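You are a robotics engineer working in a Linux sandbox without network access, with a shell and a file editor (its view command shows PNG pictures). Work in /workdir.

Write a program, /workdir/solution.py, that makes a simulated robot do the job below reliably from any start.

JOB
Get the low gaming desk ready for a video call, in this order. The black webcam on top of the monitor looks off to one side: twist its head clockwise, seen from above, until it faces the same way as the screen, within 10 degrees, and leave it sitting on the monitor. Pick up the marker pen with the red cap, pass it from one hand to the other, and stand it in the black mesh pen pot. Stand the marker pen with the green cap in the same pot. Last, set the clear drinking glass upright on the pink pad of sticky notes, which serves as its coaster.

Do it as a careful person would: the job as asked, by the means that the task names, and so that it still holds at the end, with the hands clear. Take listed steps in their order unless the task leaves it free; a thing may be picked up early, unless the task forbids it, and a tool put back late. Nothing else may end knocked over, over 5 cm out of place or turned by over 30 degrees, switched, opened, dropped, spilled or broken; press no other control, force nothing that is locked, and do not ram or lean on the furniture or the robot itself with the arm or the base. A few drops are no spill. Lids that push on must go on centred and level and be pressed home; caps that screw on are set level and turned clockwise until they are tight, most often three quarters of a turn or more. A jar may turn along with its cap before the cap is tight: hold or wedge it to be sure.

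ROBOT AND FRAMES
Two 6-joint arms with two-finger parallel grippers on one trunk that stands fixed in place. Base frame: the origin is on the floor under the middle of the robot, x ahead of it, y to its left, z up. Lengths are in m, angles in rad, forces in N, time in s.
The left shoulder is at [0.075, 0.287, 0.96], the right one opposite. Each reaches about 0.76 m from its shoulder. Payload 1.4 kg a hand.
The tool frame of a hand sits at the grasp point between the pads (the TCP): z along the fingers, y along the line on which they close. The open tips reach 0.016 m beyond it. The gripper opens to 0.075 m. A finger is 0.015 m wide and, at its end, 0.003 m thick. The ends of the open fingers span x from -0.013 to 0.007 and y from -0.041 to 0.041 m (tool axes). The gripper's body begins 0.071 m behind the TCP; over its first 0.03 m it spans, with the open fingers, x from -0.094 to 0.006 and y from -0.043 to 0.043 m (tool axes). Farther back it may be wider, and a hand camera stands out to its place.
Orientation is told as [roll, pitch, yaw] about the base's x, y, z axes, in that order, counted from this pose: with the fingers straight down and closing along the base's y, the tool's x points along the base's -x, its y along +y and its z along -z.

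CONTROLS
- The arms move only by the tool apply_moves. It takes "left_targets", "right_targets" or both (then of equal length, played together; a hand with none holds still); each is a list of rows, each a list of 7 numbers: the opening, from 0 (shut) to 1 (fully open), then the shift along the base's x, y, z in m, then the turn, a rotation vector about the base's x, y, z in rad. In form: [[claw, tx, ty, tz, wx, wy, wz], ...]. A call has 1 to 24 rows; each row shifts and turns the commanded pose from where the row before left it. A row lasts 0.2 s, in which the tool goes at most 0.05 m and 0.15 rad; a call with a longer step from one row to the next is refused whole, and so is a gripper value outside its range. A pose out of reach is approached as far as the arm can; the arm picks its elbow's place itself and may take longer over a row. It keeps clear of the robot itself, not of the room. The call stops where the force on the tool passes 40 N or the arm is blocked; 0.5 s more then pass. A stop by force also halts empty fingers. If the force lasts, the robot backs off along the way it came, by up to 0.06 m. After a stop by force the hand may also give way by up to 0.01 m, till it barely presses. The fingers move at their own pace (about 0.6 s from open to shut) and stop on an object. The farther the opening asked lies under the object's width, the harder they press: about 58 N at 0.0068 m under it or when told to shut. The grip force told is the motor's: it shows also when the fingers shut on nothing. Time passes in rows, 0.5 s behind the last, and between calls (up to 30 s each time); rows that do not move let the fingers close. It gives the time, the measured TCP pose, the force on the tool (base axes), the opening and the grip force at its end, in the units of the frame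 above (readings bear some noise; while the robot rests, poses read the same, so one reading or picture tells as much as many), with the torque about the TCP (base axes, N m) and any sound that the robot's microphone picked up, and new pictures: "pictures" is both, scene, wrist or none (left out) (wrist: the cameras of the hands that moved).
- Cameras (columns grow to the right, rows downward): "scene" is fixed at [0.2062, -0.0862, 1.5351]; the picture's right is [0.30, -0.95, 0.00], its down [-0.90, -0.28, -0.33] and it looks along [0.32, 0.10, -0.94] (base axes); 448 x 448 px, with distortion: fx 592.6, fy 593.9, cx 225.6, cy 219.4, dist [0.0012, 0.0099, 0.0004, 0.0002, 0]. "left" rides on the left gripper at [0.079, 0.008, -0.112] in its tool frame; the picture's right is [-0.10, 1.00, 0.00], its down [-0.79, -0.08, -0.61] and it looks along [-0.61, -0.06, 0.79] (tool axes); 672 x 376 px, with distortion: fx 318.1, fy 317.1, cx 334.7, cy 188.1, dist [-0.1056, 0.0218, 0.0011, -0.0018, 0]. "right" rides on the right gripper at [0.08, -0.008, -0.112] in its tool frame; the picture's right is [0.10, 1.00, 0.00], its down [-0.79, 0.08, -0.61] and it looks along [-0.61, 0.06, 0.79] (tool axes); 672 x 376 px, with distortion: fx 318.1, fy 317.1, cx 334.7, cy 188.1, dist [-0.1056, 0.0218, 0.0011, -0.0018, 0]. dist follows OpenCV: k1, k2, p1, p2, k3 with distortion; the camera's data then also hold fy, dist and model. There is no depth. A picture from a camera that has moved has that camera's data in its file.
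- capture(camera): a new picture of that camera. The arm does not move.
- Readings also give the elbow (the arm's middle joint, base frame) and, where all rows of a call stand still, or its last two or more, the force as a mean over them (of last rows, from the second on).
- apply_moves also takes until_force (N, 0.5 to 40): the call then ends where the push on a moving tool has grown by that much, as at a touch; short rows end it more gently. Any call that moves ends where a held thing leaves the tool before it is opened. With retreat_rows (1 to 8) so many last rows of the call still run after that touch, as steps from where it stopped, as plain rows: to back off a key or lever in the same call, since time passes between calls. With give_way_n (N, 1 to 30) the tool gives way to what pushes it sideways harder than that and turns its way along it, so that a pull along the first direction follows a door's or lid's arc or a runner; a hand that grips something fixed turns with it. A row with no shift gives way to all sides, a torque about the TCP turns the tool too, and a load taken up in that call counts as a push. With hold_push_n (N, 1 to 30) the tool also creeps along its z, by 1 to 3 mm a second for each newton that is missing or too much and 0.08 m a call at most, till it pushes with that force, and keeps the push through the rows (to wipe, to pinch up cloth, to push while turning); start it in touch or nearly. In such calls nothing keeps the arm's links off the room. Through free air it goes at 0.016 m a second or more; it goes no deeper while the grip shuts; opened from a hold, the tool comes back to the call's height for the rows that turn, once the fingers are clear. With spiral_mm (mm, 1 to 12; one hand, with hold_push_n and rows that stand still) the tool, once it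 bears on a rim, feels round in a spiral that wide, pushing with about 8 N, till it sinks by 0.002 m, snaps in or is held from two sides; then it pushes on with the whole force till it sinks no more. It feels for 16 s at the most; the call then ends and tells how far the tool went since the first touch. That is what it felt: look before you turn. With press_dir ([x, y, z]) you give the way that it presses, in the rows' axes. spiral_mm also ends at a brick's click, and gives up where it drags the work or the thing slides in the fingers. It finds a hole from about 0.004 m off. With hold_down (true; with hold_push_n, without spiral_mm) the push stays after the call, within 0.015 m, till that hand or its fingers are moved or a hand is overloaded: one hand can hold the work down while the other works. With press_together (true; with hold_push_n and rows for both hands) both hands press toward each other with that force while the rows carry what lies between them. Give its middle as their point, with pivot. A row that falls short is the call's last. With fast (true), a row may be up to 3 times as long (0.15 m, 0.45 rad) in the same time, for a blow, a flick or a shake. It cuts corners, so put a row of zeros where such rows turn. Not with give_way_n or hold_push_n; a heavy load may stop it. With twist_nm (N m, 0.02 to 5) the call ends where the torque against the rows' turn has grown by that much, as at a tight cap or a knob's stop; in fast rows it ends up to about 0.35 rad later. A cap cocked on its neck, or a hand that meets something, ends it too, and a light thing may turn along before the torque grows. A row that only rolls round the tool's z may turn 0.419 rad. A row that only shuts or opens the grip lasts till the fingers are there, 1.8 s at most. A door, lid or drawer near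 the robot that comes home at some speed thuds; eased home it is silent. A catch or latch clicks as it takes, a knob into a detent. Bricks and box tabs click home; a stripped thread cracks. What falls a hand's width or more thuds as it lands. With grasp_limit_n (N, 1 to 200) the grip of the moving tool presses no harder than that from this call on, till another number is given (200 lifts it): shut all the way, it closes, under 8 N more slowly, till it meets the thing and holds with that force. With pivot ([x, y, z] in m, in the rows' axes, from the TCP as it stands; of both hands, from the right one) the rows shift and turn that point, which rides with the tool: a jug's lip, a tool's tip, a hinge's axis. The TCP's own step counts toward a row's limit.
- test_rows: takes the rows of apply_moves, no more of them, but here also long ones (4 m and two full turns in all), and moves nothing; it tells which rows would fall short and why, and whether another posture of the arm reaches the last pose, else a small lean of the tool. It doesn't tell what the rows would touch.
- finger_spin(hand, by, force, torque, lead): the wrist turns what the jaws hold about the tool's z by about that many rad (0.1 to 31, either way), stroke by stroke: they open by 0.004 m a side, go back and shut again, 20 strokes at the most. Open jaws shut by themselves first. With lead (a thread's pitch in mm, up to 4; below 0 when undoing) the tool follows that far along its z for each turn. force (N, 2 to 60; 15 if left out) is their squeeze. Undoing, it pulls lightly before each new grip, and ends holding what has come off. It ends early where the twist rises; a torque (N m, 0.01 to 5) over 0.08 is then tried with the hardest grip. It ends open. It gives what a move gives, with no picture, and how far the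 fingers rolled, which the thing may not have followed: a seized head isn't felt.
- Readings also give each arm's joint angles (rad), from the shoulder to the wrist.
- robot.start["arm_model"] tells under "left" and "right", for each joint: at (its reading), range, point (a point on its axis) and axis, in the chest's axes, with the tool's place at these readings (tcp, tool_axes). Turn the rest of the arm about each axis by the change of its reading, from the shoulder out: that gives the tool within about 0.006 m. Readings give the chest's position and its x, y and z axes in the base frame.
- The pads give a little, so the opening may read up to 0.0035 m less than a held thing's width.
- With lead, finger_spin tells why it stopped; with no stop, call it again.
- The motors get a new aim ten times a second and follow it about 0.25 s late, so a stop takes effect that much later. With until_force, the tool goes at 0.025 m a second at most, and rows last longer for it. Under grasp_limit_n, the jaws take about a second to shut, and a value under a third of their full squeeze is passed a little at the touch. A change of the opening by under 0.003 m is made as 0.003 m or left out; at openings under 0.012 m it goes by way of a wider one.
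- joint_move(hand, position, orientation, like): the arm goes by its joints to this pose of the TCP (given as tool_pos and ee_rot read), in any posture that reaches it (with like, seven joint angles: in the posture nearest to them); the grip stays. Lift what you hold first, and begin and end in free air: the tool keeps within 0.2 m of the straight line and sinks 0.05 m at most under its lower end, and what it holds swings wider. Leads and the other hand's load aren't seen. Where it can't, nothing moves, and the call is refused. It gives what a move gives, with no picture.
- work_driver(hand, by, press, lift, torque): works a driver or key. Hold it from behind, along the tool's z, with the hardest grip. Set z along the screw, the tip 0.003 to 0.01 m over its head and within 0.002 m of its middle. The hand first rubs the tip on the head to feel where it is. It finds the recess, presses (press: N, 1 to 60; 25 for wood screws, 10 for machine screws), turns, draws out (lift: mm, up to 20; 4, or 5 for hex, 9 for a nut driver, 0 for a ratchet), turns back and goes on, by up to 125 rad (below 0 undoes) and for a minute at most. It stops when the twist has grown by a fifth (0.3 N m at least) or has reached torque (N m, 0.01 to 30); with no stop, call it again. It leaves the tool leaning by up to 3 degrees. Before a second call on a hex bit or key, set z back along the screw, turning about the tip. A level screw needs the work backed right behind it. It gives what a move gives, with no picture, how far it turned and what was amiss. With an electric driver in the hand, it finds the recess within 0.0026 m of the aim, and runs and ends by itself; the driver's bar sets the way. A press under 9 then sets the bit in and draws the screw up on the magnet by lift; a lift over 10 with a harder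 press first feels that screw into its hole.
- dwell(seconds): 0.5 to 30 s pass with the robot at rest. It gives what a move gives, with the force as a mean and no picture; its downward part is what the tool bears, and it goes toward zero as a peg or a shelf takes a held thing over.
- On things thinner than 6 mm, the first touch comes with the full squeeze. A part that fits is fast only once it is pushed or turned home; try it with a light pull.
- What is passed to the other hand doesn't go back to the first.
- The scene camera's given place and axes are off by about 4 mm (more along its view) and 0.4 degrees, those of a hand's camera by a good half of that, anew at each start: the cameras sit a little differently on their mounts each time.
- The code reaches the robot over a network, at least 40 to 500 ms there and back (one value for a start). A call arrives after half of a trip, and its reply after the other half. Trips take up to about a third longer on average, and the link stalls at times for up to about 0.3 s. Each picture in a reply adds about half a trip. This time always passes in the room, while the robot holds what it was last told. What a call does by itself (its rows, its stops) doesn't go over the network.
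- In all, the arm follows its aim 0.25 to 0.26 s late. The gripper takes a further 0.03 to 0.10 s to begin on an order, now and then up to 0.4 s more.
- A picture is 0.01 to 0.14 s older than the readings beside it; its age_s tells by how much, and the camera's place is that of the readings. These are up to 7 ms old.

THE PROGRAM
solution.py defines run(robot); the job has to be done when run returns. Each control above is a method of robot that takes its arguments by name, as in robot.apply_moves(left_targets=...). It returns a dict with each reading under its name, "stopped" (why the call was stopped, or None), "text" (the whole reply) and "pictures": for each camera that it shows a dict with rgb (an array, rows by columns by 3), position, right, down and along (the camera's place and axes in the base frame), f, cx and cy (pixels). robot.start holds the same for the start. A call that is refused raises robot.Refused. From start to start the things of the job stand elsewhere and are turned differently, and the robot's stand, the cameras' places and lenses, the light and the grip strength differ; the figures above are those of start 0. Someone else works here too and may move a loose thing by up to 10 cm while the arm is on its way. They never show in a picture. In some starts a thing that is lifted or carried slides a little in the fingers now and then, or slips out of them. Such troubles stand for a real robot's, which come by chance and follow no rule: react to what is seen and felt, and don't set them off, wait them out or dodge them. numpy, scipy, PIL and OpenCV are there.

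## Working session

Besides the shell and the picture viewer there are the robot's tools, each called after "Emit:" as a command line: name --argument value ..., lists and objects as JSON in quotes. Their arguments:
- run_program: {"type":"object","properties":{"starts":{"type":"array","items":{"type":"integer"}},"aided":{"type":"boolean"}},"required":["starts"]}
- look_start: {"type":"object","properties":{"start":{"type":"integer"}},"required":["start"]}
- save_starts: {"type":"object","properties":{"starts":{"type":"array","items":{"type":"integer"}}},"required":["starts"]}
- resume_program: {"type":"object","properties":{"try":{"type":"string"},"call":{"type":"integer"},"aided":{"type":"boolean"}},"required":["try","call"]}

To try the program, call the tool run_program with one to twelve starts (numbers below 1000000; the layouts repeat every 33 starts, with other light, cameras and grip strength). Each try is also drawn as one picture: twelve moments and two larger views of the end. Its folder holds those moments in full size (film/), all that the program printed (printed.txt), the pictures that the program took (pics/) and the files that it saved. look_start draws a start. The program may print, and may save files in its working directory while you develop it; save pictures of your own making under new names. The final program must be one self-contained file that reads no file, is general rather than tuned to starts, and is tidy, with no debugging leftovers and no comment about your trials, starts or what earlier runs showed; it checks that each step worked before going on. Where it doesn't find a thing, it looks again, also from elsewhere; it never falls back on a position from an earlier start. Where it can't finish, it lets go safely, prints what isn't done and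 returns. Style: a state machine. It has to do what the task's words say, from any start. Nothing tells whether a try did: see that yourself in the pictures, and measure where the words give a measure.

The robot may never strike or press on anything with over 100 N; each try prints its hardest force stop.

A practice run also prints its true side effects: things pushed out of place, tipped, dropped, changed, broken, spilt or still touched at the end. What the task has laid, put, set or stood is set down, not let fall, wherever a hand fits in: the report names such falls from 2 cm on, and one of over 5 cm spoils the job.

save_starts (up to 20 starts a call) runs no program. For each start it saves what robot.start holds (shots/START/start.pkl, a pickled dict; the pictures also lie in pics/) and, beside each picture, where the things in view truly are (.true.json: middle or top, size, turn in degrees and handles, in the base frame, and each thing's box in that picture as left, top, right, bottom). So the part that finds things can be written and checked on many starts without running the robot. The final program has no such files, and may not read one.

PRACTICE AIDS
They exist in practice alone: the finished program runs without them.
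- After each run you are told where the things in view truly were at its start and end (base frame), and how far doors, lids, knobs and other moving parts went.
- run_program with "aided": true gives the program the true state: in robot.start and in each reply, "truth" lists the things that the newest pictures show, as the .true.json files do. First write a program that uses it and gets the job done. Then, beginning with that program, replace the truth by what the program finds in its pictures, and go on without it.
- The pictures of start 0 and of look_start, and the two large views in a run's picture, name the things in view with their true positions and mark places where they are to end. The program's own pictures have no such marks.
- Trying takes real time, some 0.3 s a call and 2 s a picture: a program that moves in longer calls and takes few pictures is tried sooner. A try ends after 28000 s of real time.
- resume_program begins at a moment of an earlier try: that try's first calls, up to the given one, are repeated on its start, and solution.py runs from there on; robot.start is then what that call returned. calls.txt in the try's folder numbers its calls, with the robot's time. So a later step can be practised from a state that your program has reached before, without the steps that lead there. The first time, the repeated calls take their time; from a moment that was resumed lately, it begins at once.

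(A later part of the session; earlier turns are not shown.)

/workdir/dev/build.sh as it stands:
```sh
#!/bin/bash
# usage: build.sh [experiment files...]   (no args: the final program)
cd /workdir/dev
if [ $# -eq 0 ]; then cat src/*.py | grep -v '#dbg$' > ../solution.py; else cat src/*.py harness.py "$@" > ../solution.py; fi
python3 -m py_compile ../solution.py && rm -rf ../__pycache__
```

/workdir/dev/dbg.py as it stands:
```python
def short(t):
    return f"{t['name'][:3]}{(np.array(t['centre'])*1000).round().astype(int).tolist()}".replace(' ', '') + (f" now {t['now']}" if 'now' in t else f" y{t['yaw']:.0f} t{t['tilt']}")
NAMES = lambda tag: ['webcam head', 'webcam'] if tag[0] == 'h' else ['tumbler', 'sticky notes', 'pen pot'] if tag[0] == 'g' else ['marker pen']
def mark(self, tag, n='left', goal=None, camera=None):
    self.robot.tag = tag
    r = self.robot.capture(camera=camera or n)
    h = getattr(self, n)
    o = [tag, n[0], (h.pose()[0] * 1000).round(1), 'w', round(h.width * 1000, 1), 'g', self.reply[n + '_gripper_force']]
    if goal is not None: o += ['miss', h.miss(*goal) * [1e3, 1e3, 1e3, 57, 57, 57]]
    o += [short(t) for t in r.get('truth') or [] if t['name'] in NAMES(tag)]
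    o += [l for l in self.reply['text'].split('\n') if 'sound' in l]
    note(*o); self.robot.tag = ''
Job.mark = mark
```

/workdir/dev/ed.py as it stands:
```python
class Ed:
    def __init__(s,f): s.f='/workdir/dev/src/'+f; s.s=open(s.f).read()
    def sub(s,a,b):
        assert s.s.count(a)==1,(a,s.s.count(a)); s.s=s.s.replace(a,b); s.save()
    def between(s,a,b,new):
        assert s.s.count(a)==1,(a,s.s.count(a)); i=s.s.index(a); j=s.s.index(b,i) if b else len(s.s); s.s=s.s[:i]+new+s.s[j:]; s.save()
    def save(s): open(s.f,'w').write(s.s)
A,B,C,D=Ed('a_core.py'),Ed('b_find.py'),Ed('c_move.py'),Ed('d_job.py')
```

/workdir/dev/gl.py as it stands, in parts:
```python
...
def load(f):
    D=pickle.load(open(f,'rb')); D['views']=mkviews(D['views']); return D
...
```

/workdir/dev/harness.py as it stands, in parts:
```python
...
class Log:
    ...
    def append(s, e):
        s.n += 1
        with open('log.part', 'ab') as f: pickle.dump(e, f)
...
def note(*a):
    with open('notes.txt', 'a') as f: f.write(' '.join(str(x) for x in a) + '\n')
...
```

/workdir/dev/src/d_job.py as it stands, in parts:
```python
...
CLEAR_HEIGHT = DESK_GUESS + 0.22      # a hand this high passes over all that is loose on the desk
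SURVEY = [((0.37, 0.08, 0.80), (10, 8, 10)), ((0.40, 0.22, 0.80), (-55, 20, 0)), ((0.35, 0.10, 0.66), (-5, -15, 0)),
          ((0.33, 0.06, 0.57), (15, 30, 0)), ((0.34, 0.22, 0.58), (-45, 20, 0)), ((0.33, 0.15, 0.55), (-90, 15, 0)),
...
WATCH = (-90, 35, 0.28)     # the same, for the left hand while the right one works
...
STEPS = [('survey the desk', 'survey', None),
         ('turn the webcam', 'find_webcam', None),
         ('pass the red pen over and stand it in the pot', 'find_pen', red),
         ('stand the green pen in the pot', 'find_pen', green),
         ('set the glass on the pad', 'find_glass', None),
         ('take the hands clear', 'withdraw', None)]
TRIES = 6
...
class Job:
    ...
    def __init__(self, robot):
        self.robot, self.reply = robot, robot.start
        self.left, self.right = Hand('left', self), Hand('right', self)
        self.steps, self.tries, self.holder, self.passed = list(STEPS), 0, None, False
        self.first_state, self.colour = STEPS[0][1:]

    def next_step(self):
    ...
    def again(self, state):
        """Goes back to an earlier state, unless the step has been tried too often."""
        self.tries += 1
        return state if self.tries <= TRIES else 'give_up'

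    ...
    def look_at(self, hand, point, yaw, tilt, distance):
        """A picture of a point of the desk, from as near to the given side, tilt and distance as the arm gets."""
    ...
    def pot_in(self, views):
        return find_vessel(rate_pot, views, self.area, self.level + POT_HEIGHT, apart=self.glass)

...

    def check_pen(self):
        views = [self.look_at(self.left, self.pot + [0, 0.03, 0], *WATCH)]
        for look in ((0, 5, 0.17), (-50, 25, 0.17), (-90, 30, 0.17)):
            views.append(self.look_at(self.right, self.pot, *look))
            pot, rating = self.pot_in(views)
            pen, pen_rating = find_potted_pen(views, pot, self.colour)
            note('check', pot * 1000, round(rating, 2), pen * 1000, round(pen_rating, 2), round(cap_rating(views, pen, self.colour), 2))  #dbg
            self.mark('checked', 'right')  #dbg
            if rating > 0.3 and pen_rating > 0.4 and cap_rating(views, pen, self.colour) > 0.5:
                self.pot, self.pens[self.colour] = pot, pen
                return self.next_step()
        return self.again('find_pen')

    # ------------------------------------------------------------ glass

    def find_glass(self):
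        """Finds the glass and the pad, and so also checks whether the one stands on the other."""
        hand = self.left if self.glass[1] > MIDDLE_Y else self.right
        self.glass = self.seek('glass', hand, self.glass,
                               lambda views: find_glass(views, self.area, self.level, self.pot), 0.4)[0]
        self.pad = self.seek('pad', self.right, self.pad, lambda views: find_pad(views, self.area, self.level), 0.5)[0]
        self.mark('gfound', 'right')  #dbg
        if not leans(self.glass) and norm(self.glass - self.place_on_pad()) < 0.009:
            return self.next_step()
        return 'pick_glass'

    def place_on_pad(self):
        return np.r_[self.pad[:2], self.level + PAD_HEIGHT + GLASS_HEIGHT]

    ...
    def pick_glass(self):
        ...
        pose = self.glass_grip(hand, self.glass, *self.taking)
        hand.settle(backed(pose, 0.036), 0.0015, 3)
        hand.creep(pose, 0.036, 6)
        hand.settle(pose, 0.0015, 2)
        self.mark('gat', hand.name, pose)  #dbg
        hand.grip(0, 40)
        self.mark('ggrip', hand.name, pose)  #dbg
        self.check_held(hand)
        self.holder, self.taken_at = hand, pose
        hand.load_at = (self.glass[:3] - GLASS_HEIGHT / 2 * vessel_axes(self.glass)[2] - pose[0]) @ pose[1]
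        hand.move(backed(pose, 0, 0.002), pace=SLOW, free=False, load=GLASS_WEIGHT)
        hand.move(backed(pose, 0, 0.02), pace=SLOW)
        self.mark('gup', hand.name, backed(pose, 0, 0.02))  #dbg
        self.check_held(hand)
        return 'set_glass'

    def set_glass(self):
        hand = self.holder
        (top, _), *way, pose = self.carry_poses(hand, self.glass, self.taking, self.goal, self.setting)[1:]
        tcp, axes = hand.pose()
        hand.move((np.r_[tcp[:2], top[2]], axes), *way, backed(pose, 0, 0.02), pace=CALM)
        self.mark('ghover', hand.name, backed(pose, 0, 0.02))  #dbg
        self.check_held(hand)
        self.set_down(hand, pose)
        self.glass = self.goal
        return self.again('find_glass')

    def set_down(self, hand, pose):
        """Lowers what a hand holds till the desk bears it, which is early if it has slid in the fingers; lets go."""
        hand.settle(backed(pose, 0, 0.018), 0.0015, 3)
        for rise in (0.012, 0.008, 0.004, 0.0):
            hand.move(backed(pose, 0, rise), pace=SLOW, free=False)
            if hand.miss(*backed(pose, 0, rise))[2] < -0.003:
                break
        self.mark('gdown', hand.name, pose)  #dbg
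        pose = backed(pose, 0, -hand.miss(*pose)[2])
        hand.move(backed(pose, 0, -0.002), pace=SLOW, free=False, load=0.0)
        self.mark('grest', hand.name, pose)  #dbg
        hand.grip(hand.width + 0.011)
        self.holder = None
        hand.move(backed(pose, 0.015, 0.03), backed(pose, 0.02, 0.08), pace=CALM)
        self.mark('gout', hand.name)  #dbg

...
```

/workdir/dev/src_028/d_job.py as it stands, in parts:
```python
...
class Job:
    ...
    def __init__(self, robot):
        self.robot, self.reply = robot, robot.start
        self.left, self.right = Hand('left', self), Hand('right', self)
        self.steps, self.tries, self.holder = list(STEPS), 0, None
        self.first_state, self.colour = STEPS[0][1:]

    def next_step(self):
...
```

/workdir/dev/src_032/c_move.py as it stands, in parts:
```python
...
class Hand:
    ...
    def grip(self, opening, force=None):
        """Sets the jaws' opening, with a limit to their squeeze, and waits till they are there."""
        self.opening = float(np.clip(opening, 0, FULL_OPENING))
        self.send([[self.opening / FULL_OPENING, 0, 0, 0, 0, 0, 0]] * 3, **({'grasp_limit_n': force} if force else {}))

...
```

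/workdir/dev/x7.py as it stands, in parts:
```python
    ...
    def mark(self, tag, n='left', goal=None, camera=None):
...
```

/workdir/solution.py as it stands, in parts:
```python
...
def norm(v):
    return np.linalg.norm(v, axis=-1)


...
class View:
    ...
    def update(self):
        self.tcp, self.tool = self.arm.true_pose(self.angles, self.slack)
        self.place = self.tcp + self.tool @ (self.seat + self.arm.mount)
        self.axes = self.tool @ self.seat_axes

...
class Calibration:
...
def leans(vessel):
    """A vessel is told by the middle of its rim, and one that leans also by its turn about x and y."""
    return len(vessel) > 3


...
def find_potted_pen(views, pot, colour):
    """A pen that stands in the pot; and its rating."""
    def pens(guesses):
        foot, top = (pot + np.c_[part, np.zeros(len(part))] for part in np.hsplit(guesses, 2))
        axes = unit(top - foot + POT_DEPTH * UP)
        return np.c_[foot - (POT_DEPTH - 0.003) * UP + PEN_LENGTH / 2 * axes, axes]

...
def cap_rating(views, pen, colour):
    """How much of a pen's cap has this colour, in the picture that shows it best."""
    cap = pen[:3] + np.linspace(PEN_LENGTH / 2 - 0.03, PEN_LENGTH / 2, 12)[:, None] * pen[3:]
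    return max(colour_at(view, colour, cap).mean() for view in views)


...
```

```bash
cd /workdir/dev; cp -r src src_041; python3 - <<'E'
exec(open('ed.py').read())
D.sub("((0.35, 0.10, 0.66), (-5, -15, 0))","((0.31, 0.10, 0.66), (-5, -12, 0))")
D.sub("""         ('take the hands clear', 'withdraw', None)]""","""         ('leave both pens standing in the pot', 'check_pot', None),
         ('take the hands clear', 'withdraw', None)]""")
D.between("    def check_pen(self):","    # ------------------------------------------------------------ glass",'''    def seen_in_pot(self, *colours):
        """Looks whether the pens with these caps stand in the pot."""
        views = [self.look_at(self.left, self.pot + [0, 0.03, 0], *WATCH)]
        for look in ((0, 5, 0.17), (-50, 25, 0.17), (-90, 30, 0.17)):
            views.append(self.look_at(self.right, self.pot, *look))
            (pot, rating), pens = self.pot_in(views), {}
            for colour in colours:
                pen, pen_rating = find_potted_pen(views, pot, colour)
                note('check', pot * 1000, round(rating, 2), pen * 1000, round(pen_rating, 2), round(cap_rating(views, pen, colour), 2))  #dbg
                if pen_rating > 0.4 and cap_rating(views, pen, colour) > 0.5:
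                    pens[colour] = pen
            self.mark('checked', 'right')  #dbg
            if rating > 0.3 and len(pens) == len(colours):
                self.pot = pot
                self.pens.update(pens)
                return True
        return False

    def check_pen(self):
        return self.next_step() if self.seen_in_pot(self.colour) else self.again('find_pen')

    def check_pot(self):
        return self.next_step() if self.seen_in_pot(red, green) else 'give_up'

''')
D.sub("""        if not leans(self.glass) and norm(self.glass - self.place_on_pad()) < 0.009:""",
      """        if self.placed and not leans(self.glass) and norm(self.glass - self.place_on_pad()) < 0.009:""")
D.sub("""        self.holder, self.taken_at = hand, pose
        hand.load_at""","""        self.holder, self.taken_at, self.placed = hand, pose, False
        hand.load_at""")
D.sub("""        self.glass = self.goal
""","""        self.glass, self.placed = self.goal, True
""")
D.sub("""        self.steps, self.tries, self.holder, self.passed = list(STEPS), 0, None, False
""","""        self.steps, self.tries, self.holder = list(STEPS), 0, None
        self.passed = self.placed = False       # whether the pen has changed hands, and the glass has been set down
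""")
E
./build.sh; awk 'length>120' ../solution.py; python3 -B clr.py | tail -10; sed -n '/def pass_pen/,/def standing_pose/p' src/d_job.py | head -5; sed -n '/    def fit_hold/,/def standing_pose/p' src/d_job.py
```

```text
left
[[104.  93.  54.  55. 105.  99.  97.  96.]
 [140. 118.  83.  84. 107. 108.  99.  99.]
 [124. 125.  43.  52. 102.  91.  74.  72.]
 [168. 168.  72.  81.  84.  85.  93.  92.]] [np.True_, np.True_, np.True_, np.True_, np.True_, np.True_, np.True_, np.True_, np.True_]
right
[[168. 170. 143. 143. 172. 213. 213. 230.]
 [140. 118.  83.  84. 107. 108.  99.  99.]
 [158. 159. 127. 128. 155. 197. 194. 210.]
 [168. 168.  72.  81.  84.  85.  93.  92.]] [np.True_, np.True_, np.True_, np.True_, np.True_, np.True_, np.True_, np.True_, np.True_]
    def pass_pen(self):
        left, right = self.left, self.right
        tilt = 135 + np.degrees(self.hold[3]) % 180 - 180
        place = np.array([max(self.screen[0] - 0.17, 0.345), 0.02, self.level + 0.235])
        left.move((place, attitude(-90, tilt)), pace=CALM)
    def fit_hold(self, views):
        """Finds how the pen now sits in the hand that holds it, from pictures taken since that hand last moved."""
        pose = self.holder.pose()
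        slides, twists = grid(np.arange(-0.03, 0.031, 0.005), np.arange(-0.6, 0.61, 0.1)).T
        angles = self.hold[3] + twists
        along = np.c_[np.sin(angles), 0 * angles, np.cos(angles)]
        slides = slides + self.hold[:3] @ [np.sin(self.hold[3]), 0, np.cos(self.hold[3])]
        seeds = np.c_[slides[:, None] * along + [0, 0, 0.003], angles]
        hold, rating = search(lambda holds: rate(rate_pen, views, pen_in_hand(holds, pose), self.colour),
                              np.r_[seeds, self.hold[None]], [0.003, 0.002, 0.003, 0.05])
        note('hold', self.hold * [1e3, 1e3, 1e3, 57.3], '->', hold * [1e3, 1e3, 1e3, 57.3], [round(float(rate_pen(v, pen_in_hand(hold[None], pose), self.colour)[0]), 2) for v in views])  #dbg
        if rating < 0.28:
            raise Trouble('the pen was not seen in the hand')
        self.hold = hold

    def taking_pose(self):
        """The right hand's pose on the raised end of the pen that the left hand holds."""
        pose = self.left.pose()
        pen = pen_in_hand(self.hold, pose)
        axis = pen[3:] * np.sign(pen[5])
        along = max(PEN_LENGTH / 2 - 0.02, (pose[0] - pen[:3]) @ axis + 0.04)
        return (pen[:3] + along * axis,
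                attitude(np.degrees(np.arctan2(-axis[1], -axis[0])), np.degrees(np.arccos(axis[2])) + 15))

    def pass_pen(self):
        left, right = self.left, self.right
        tilt = 135 + np.degrees(self.hold[3]) % 180 - 180
        place = np.array([max(self.screen[0] - 0.17, 0.345), 0.02, self.level + 0.235])
        left.move((place, attitude(-90, tilt)), pace=CALM)
        self.check_held(left)
        views, pose = [left.look()], self.taking_pose()
        right.opening = 0.04
        self.travel(right, (pose[0] + [-0.03, -0.09, 0.03], attitude(52, 32)))
        views.append(right.look())
        right.move(backed(pose, 0.07, 0.02))
        views.append(right.look())
        self.fit_hold(views)
        pose = self.taking_pose()
        right.creep(pose, 0.05, 2)
        right.settle(pose, 0.0015, 2)
        self.mark('take', 'right', pose)  #dbg
        right.grip(0, 30)
        self.check_held(right)
        self.holder, self.hold, self.passed = right, hold_of(pen_in_hand(self.hold, left.pose()), right.pose()), True
        left.grip(0.05)
        left.move(backed(left.pose(), 0.05), pace=CALM)
        self.mark('taken', 'right')  #dbg
        self.check_held(right)
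        return 'stand_pen'

    def standing_pose(self, yaw, lean, ahead, aside):
```

```bash
cd /workdir/dev; python3 - <<'E'
exec(open('ed.py').read())
D.sub("""        self.glass, self.placed = self.goal, True
""","""        self.glass = self.goal
""")
D.sub("""        hand.grip(hand.width + 0.011)
        self.holder = None
""","""        hand.grip(hand.width + 0.011)
        self.holder, self.placed = None, True
""")
E
./build.sh dbg.py
```

```text
(no output)
```

Emit:
run_program --starts '[7,2,4]' --aided true

```text
start 7: the program ran to its end; ended at 523 s after 451 calls; force stops 0; side effects: none; picture: runs/042_start7/film.png
truly, at the start (base frame, m): webcam head middle [0.513, 0.096, 0.739], turned to 40.0 degrees (shut -60.0, open 60.0); marker pen middle [0.293, 0.09, 0.409], turned -90.0 degrees; pen pot middle [0.29, -0.043, 0.357], turned -99.0 degrees; marker pen middle [0.317, 0.09, 0.409], turned -90.0 degrees; tumbler middle [0.305, 0.09, 0.354], turned -90.0 degrees; sticky notes middle [0.305, -0.145, 0.313], turned -90.0 degrees; webcam middle [0.519, 0.096, 0.695], turned -90.0 degrees
truly, at the end (base frame, m): webcam head middle [0.513, 0.095, 0.739], turned to -0.9 degrees (shut -60.0, open 60.0); marker pen middle [0.28, -0.043, 0.375], turned 162.0 degrees; pen pot middle [0.29, -0.043, 0.357], turned -99.0 degrees; marker pen middle [0.288, -0.026, 0.377], turned 161.0 degrees; tumbler middle [0.306, -0.141, 0.364], turned -131.0 degrees; sticky notes middle [0.305, -0.145, 0.313], turned -90.0 degrees; webcam middle [0.519, 0.095, 0.695], turned -91.0 degrees; headset middle [0.357, 0.303, 0.37], turned -90.0 degrees; monitor screen middle [0.511, 0.039, 0.524], turned to -0.2 degrees (shut -4.0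, open 15.0); menu mouse button middle [0.408, -0.263, 0.334], slid to -0.0 (shut 0.0, open 0.001); scroll wheel middle [0.414, -0.247, 0.334], turned to -0.0 degrees (shut 0.0, open 360.0); main mouse button middle [0.414, -0.231, 0.334], slid to -0.0 (shut 0.0, open 0.001); headset volume wheel middle [0.304, 0.224, 0.336], turned to 120.0 degrees (shut 0.0, open 240.0); forward mouse button middle [0.391, -0.212, 0.33], slid to -0.0 (shut 0.0, open 0.001); mouse middle [0.379, -0.242, 0.329], turned -99.0 degrees; control key middle [0.384, 0.191, 0.332], slid to -0.0 (shut 0.0, open 0.004)
truly, parts that move: webcam head turns from -60 (shut) to 60 (open) degrees: 40 at the start, -0.9 to 40.1 on the way, -0.9 at the end; monitor screen turns from -4 (shut) to 15 (open) degrees: -0 at the start, -0.2 to -0 on the way, -0.2 at the end; decimal key slides from 0 (shut) to 4 (open) mm: -0 at the start, -0 to -0 on the way, -0 at the end; keypad enter key slides from 0 (shut) to 4 (open) mm: -0 at the start, -0 to -0 on the way, -0 at the end; keypad zero key slides from 0 (shut) to 4 (open) mm: -0 at the start, -0 to -0 on the way, -0 at the end; keypad three key slides from 0 (shut) to 4 (open) mm: -0 at the start, -0 to -0 on the way, -0 at the end; keypad two key slides from 0 (shut) to 4 (open) mm: -0 at the start, -0 to -0 on the way, -0 at the end; forward arrow key slides from 0 (shut) to 4 (open) mm: -0 at the start, -0 to -0 on the way, -0 at the end
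The job is done.

start 2: the program ran to its end; ended at 555 s after 508 calls; force stops 0; side effects: none; picture: runs/042_start2/film.png
truly, at the start (base frame, m): webcam head middle [0.613, 0.096, 0.739], turned to 40.0 degrees (shut -60.0, open 60.0); marker pen middle [0.393, 0.09, 0.409], turned -90.0 degrees; pen pot middle [0.395, -0.037, 0.357], turned 178.0 degrees; marker pen middle [0.417, 0.09, 0.409], turned -90.0 degrees; tumbler middle [0.405, 0.09, 0.354], turned -90.0 degrees; sticky notes middle [0.405, -0.145, 0.313], turned -90.0 degrees; webcam middle [0.619, 0.096, 0.695], turned -90.0 degrees
truly, at the end (base frame, m): webcam head middle [0.613, 0.093, 0.739], turned to 0.2 degrees (shut -60.0, open 60.0); marker pen middle [0.379, -0.037, 0.378], turned 170.0 degrees; pen pot middle [0.395, -0.037, 0.357], turned 178.0 degrees; marker pen middle [0.388, -0.017, 0.378], turned 174.0 degrees; tumbler middle [0.403, -0.144, 0.364], turned -126.0 degrees; sticky notes middle [0.405, -0.145, 0.313], turned -90.0 degrees; lamp plug middle [0.309, 0.54, 0.5], turned -6.0 degrees; headset middle [0.457, 0.303, 0.37], turned -90.0 degrees; webcam middle [0.619, 0.094, 0.695], turned -90.0 degrees; headset volume wheel middle [0.404, 0.224, 0.336], turned to 120.0 degrees (shut 0.0, open 240.0); lamp cord middle [0.379, 0.464, 0.359]; control key middle [0.484, 0.191, 0.332], slid to -0.0 (shut 0.0, open 0.004); menu mouse button middle [0.508, -0.263, 0.334], slid to -0.0 (shut 0.0, open 0.001); mouse middle [0.479, -0.242, 0.329], turned -99.0 degrees; scroll wheel middle [0.514, -0.247, 0.334], turned to -0.0 degrees (shut 0.0, open 360.0); forward mouse button middle [0.491, -0.212, 0.33], slid to -0.0 (shut 0.0, open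 0.001)
truly, parts that move: webcam head turns from -60 (shut) to 60 (open) degrees: 40 at the start, 0.2 to 40 on the way, 0.2 at the end; monitor screen turns from -4 (shut) to 15 (open) degrees: -0 at the start, -0.2 to -0 on the way, -0.2 at the end; decimal key slides from 0 (shut) to 4 (open) mm: -0 at the start, -0 to -0 on the way, -0 at the end; keypad zero key slides from 0 (shut) to 4 (open) mm: -0 at the start, -0 to -0 on the way, -0 at the end; keypad enter key slides from 0 (shut) to 4 (open) mm: -0 at the start, -0 to -0 on the way, -0 at the end; forward arrow key slides from 0 (shut) to 4 (open) mm: -0 at the start, -0 to -0 on the way, -0 at the end; keypad three key slides from 0 (shut) to 4 (open) mm: -0 at the start, -0 to -0 on the way, -0 at the end; down arrow key slides from 0 (shut) to 4 (open) mm: -0 at the start, -0 to -0 on the way, -0 at the end
The job is done.

start 4: the program ran to its end; ended at 458 s after 250 calls; force stops 0; side effects: none; picture: runs/042_start4/film.png
truly, at the start (base frame, m): webcam head middle [0.513, -0.004, 0.739], turned to 40.0 degrees (shut -60.0, open 60.0); marker pen middle [0.293, -0.01, 0.409], turned -90.0 degrees; pen pot middle [0.295, -0.14, 0.357], turned -88.0 degrees; marker pen middle [0.317, -0.01, 0.409], turned -90.0 degrees; tumbler middle [0.305, -0.01, 0.354], turned -90.0 degrees; sticky notes middle [0.305, -0.245, 0.313], turned -90.0 degrees; webcam middle [0.519, -0.004, 0.695], turned -90.0 degrees; monitor screen middle [0.511, -0.061, 0.524], turned to -0.0 degrees (shut -4.0, open 15.0)
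truly, at the end (base frame, m): webcam head middle [0.512, -0.006, 0.739], turned to -0.6 degrees (shut -60.0, open 60.0); marker pen middle [0.29, -0.143, 0.374], turned -179.0 degrees; pen pot middle [0.295, -0.14, 0.357], turned -88.0 degrees; marker pen middle [0.287, -0.122, 0.377], turned -175.0 degrees; tumbler middle [0.307, -0.245, 0.364], turned -85.0 degrees; sticky notes middle [0.305, -0.245, 0.313], turned -90.0 degrees; monitor screen middle [0.511, -0.061, 0.524], turned to -0.2 degrees (shut -4.0, open 15.0); webcam middle [0.519, -0.006, 0.695], turned -91.0 degrees; lamp cord middle [0.279, 0.364, 0.359]; headset middle [0.357, 0.203, 0.37], turned -90.0 degrees; keypad enter key middle [0.386, -0.269, 0.333], slid to -0.0 (shut 0.0, open 0.004); decimal key middle [0.377, -0.251, 0.332], slid to -0.0 (shut 0.0, open 0.004); keypad three key middle [0.396, -0.251, 0.333], slid to -0.0 (shut 0.0, open 0.004); keypad zero key middle [0.377, -0.232, 0.332], slid to -0.0 (shut 0.0, open 0.004); plus key middle [0.423, -0.27, 0.334], slid to -0.0 (shut 0.0, open 0.004); keypad six key middle [0.414, -0.251, 0.334], slid to -0.0 (shut 0.0, open 0.004)
truly, parts that move: webcam head turns from -60 (shut) to 60 (open) degrees: 40 at the start, -0.6 to 40 on the way, -0.6 at the end; monitor screen turns from -4 (shut) to 15 (open) degrees: -0 at the start, -0.2 to -0 on the way, -0.2 at the end; back arrow key slides from 0 (shut) to 4 (open) mm: -0 at the start, -0 to -0 on the way, -0 at the end; down arrow key slides from 0 (shut) to 4 (open) mm: -0 at the start, -0 to -0 on the way, -0 at the end; second control key slides from 0 (shut) to 4 (open) mm: -0 at the start, -0 to -0 on the way, -0 at the end; forward arrow key slides from 0 (shut) to 4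 (open) mm: -0 at the start, -0 to -0 on the way, -0 at the end; up arrow key slides from 0 (shut) to 4 (open) mm: -0 at the start, -0 to -0 on the way, -0 at the end; second shift key slides from 0 (shut) to 4 (open) mm: -0 at the start, -0 to -0 on the way, -0 at the end
The job is done.
```

```bash
cd /workdir; for s in 7 2 4; do echo "-- $s"; grep -E '^(survey|check |TROUBLE|misses)' runs/042_start$s/notes.txt; done
```

```text
-- 7
survey [472.4  -8.  534.4] [ 275.6 -140.7  324.1] 0.92 [262.7 -39.4 409.5] 0.67 [279.6  91.9 403.5] [268.7  93.7 411.7] [292.6  93.7 411.6]
check [262.1 -38.7 409.5] 0.56 [ 251.2  -38.8  381.4 -423.7  181.4  887.5] 0.81 1.0
check [261.9 -38.3 409.5] 0.54 [ 258.6  -20.5  382.8 -369.8  197.3  907.9] 0.63 1.0
check [262.7 -38.5 409.5] 0.55 [ 250.1  -40.9  381.9 -420.3  154.8  894.1] 0.65 1.0
check [262.7 -38.5 409.5] 0.55 [ 260.1  -18.5  382.6 -398.8  153.2  904.2] 0.65 1.0
misses [(4.6, 4.6, 306), (5.1, 5.1, 415), (5.5, 5.5, 58)] [(4.6, 4.6, 306), (5.1, 5.1, 415), (5.5, 5.5, 58)]
-- 2
survey [586.5  17.9 510.4] [ 394.3 -142.4  319.7] 0.94 [384.4 -35.  405.7] 0.56 [393.   91.7 399.7] [382.9  92.1 409.2] [406.8  92.  408.4]
check [384.1 -32.1 405.7] 0.52 [ 367.4  -33.3  381.3 -311.2  132.1  941.1] 0.75 1.0
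check [383.3 -32.4 405.7] 0.53 [ 372.9  -20.7  380.2 -212.5  314.2  925.3] 0.59 0.96
check [384.3 -32.9 405.7] 0.49 [ 367.9  -33.1  381.1 -328.9  107.4  938.2] 0.62 1.0
check [384.3 -32.9 405.7] 0.49 [ 377.8   -9.   381.6 -322.    -4.2  946.7] 0.69 0.96
misses [(4.7, 4.7, 311), (4.9, 4.9, 342), (5.6, 5.6, 347)] [(4.7, 4.7, 311), (4.9, 4.9, 342), (5.6, 5.6, 347)]
-- 4
survey [491.4 -28.8 542.6] [ 290.8 -250.8  322.6] 0.82 [ 284.3 -145.7  405.9] 0.63 [298.  -17.8 399.9] [287.2 -15.8 408.6] [311.6 -16.  407.6]
check [ 283.7 -146.7  405.9] 0.52 [ 269.9 -143.6  379.8 -375.7  133.4  917.1] 0.76 1.0
check [ 282.5 -146.6  405.9] 0.5 [ 273.3 -130.   379.9 -395.1   -2.8  918.6] 0.72 1.0
check [ 281.6 -145.6  405.9] 0.48 [ 274.7 -150.7  374.9 -536.5   -0.9  843.9] 0.57 1.0
check [ 281.6 -145.6  405.9] 0.48 [ 271.9 -128.7  380.  -393.3   -4.   919.4] 0.74 1.0
misses [(4.0, 4.0, 237), (4.1, 4.1, 13), (4.4, 4.4, 188)] [(4.0, 4.0, 237), (4.1, 4.1, 13), (4.4, 4.4, 188)]
```

View /workdir/runs/042_start7/film.png

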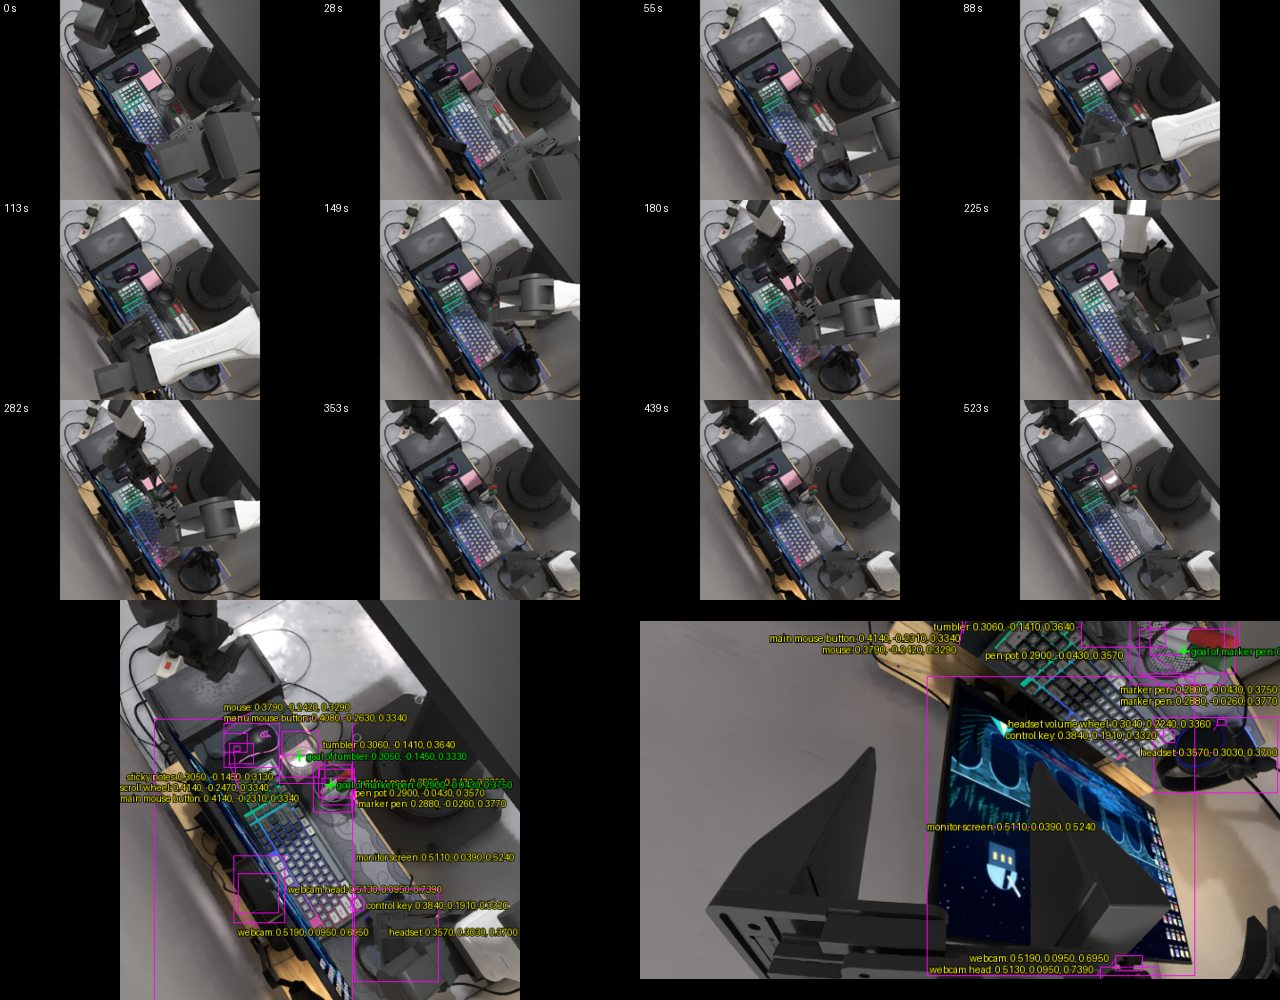

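```bash
cd /workdir; python3 - <<'E'
import pickle,numpy as np
for s in (7,4):
    L=pickle.load(open(f'runs/042_start{s}/log.pkl','rb')); last=None
    for i,(tag,name,kw,r) in enumerate(L):
        for t in (r.get('truth') or []):
            if t['name']=='webcam head':
                v=(t['centre'],t.get('now'))
                if v!=last: print(s,i,tag,name,v)
                last=v
E
grep '==' runs/042_start7/notes.txt | head -5
cd dev; ./build.sh; cp ../solution.py solution_043.py; awk 'length>120' ../solution.py; grep -nE 'note\(|mark\(|dbg|truth|open\(|MISSES|LOG' ../solution.py; python3 -m pyflakes ../solution.py 2>&1 | head; wc -l ../solution.py; python3 -c "print([(n,n%33) for n in range(80025,80060)])"
```

```text
7 0 start start ([0.513, 0.096, 0.739], 40.0)
7 48  apply_moves ([0.512, 0.095, 0.74], 40.1)
7 50  apply_moves ([0.512, 0.095, 0.74], 20.9)
7 51  apply_moves ([0.512, 0.094, 0.74], -0.8)
7 52  apply_moves ([0.513, 0.095, 0.739], -0.9)
4 0 start start ([0.513, -0.004, 0.739], 40.0)
4 48  apply_moves ([0.513, -0.005, 0.739], 39.7)
4 50  apply_moves ([0.512, -0.006, 0.74], 21.1)
4 51  apply_moves ([0.512, -0.006, 0.74], -0.6)
4 52  apply_moves ([0.512, -0.006, 0.739], -0.6)
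== survey call 1
== find_webcam call 36
== twist_webcam call 41
== find_webcam call 55
== find_pen call 60
python3.13: No module named pyflakes
1410 ../solution.py
[(80025, 0), (80026, 1), (80027, 2), (80028, 3), (80029, 4), (80030, 5), (80031, 6), (80032, 7), (80033, 8), (80034, 9), (80035, 10), (80036, 11), (80037, 12), (80038, 13), (80039, 14), (80040, 15), (80041, 16), (80042, 17), (80043, 18), (80044, 19), (80045, 20), (80046, 21), (80047, 22), (80048, 23), (80049, 24), (80050, 25), (80051, 26), (80052, 27), (80053, 28), (80054, 29), (80055, 30), (80056, 31), (80057, 32), (80058, 0), (80059, 1)]
```

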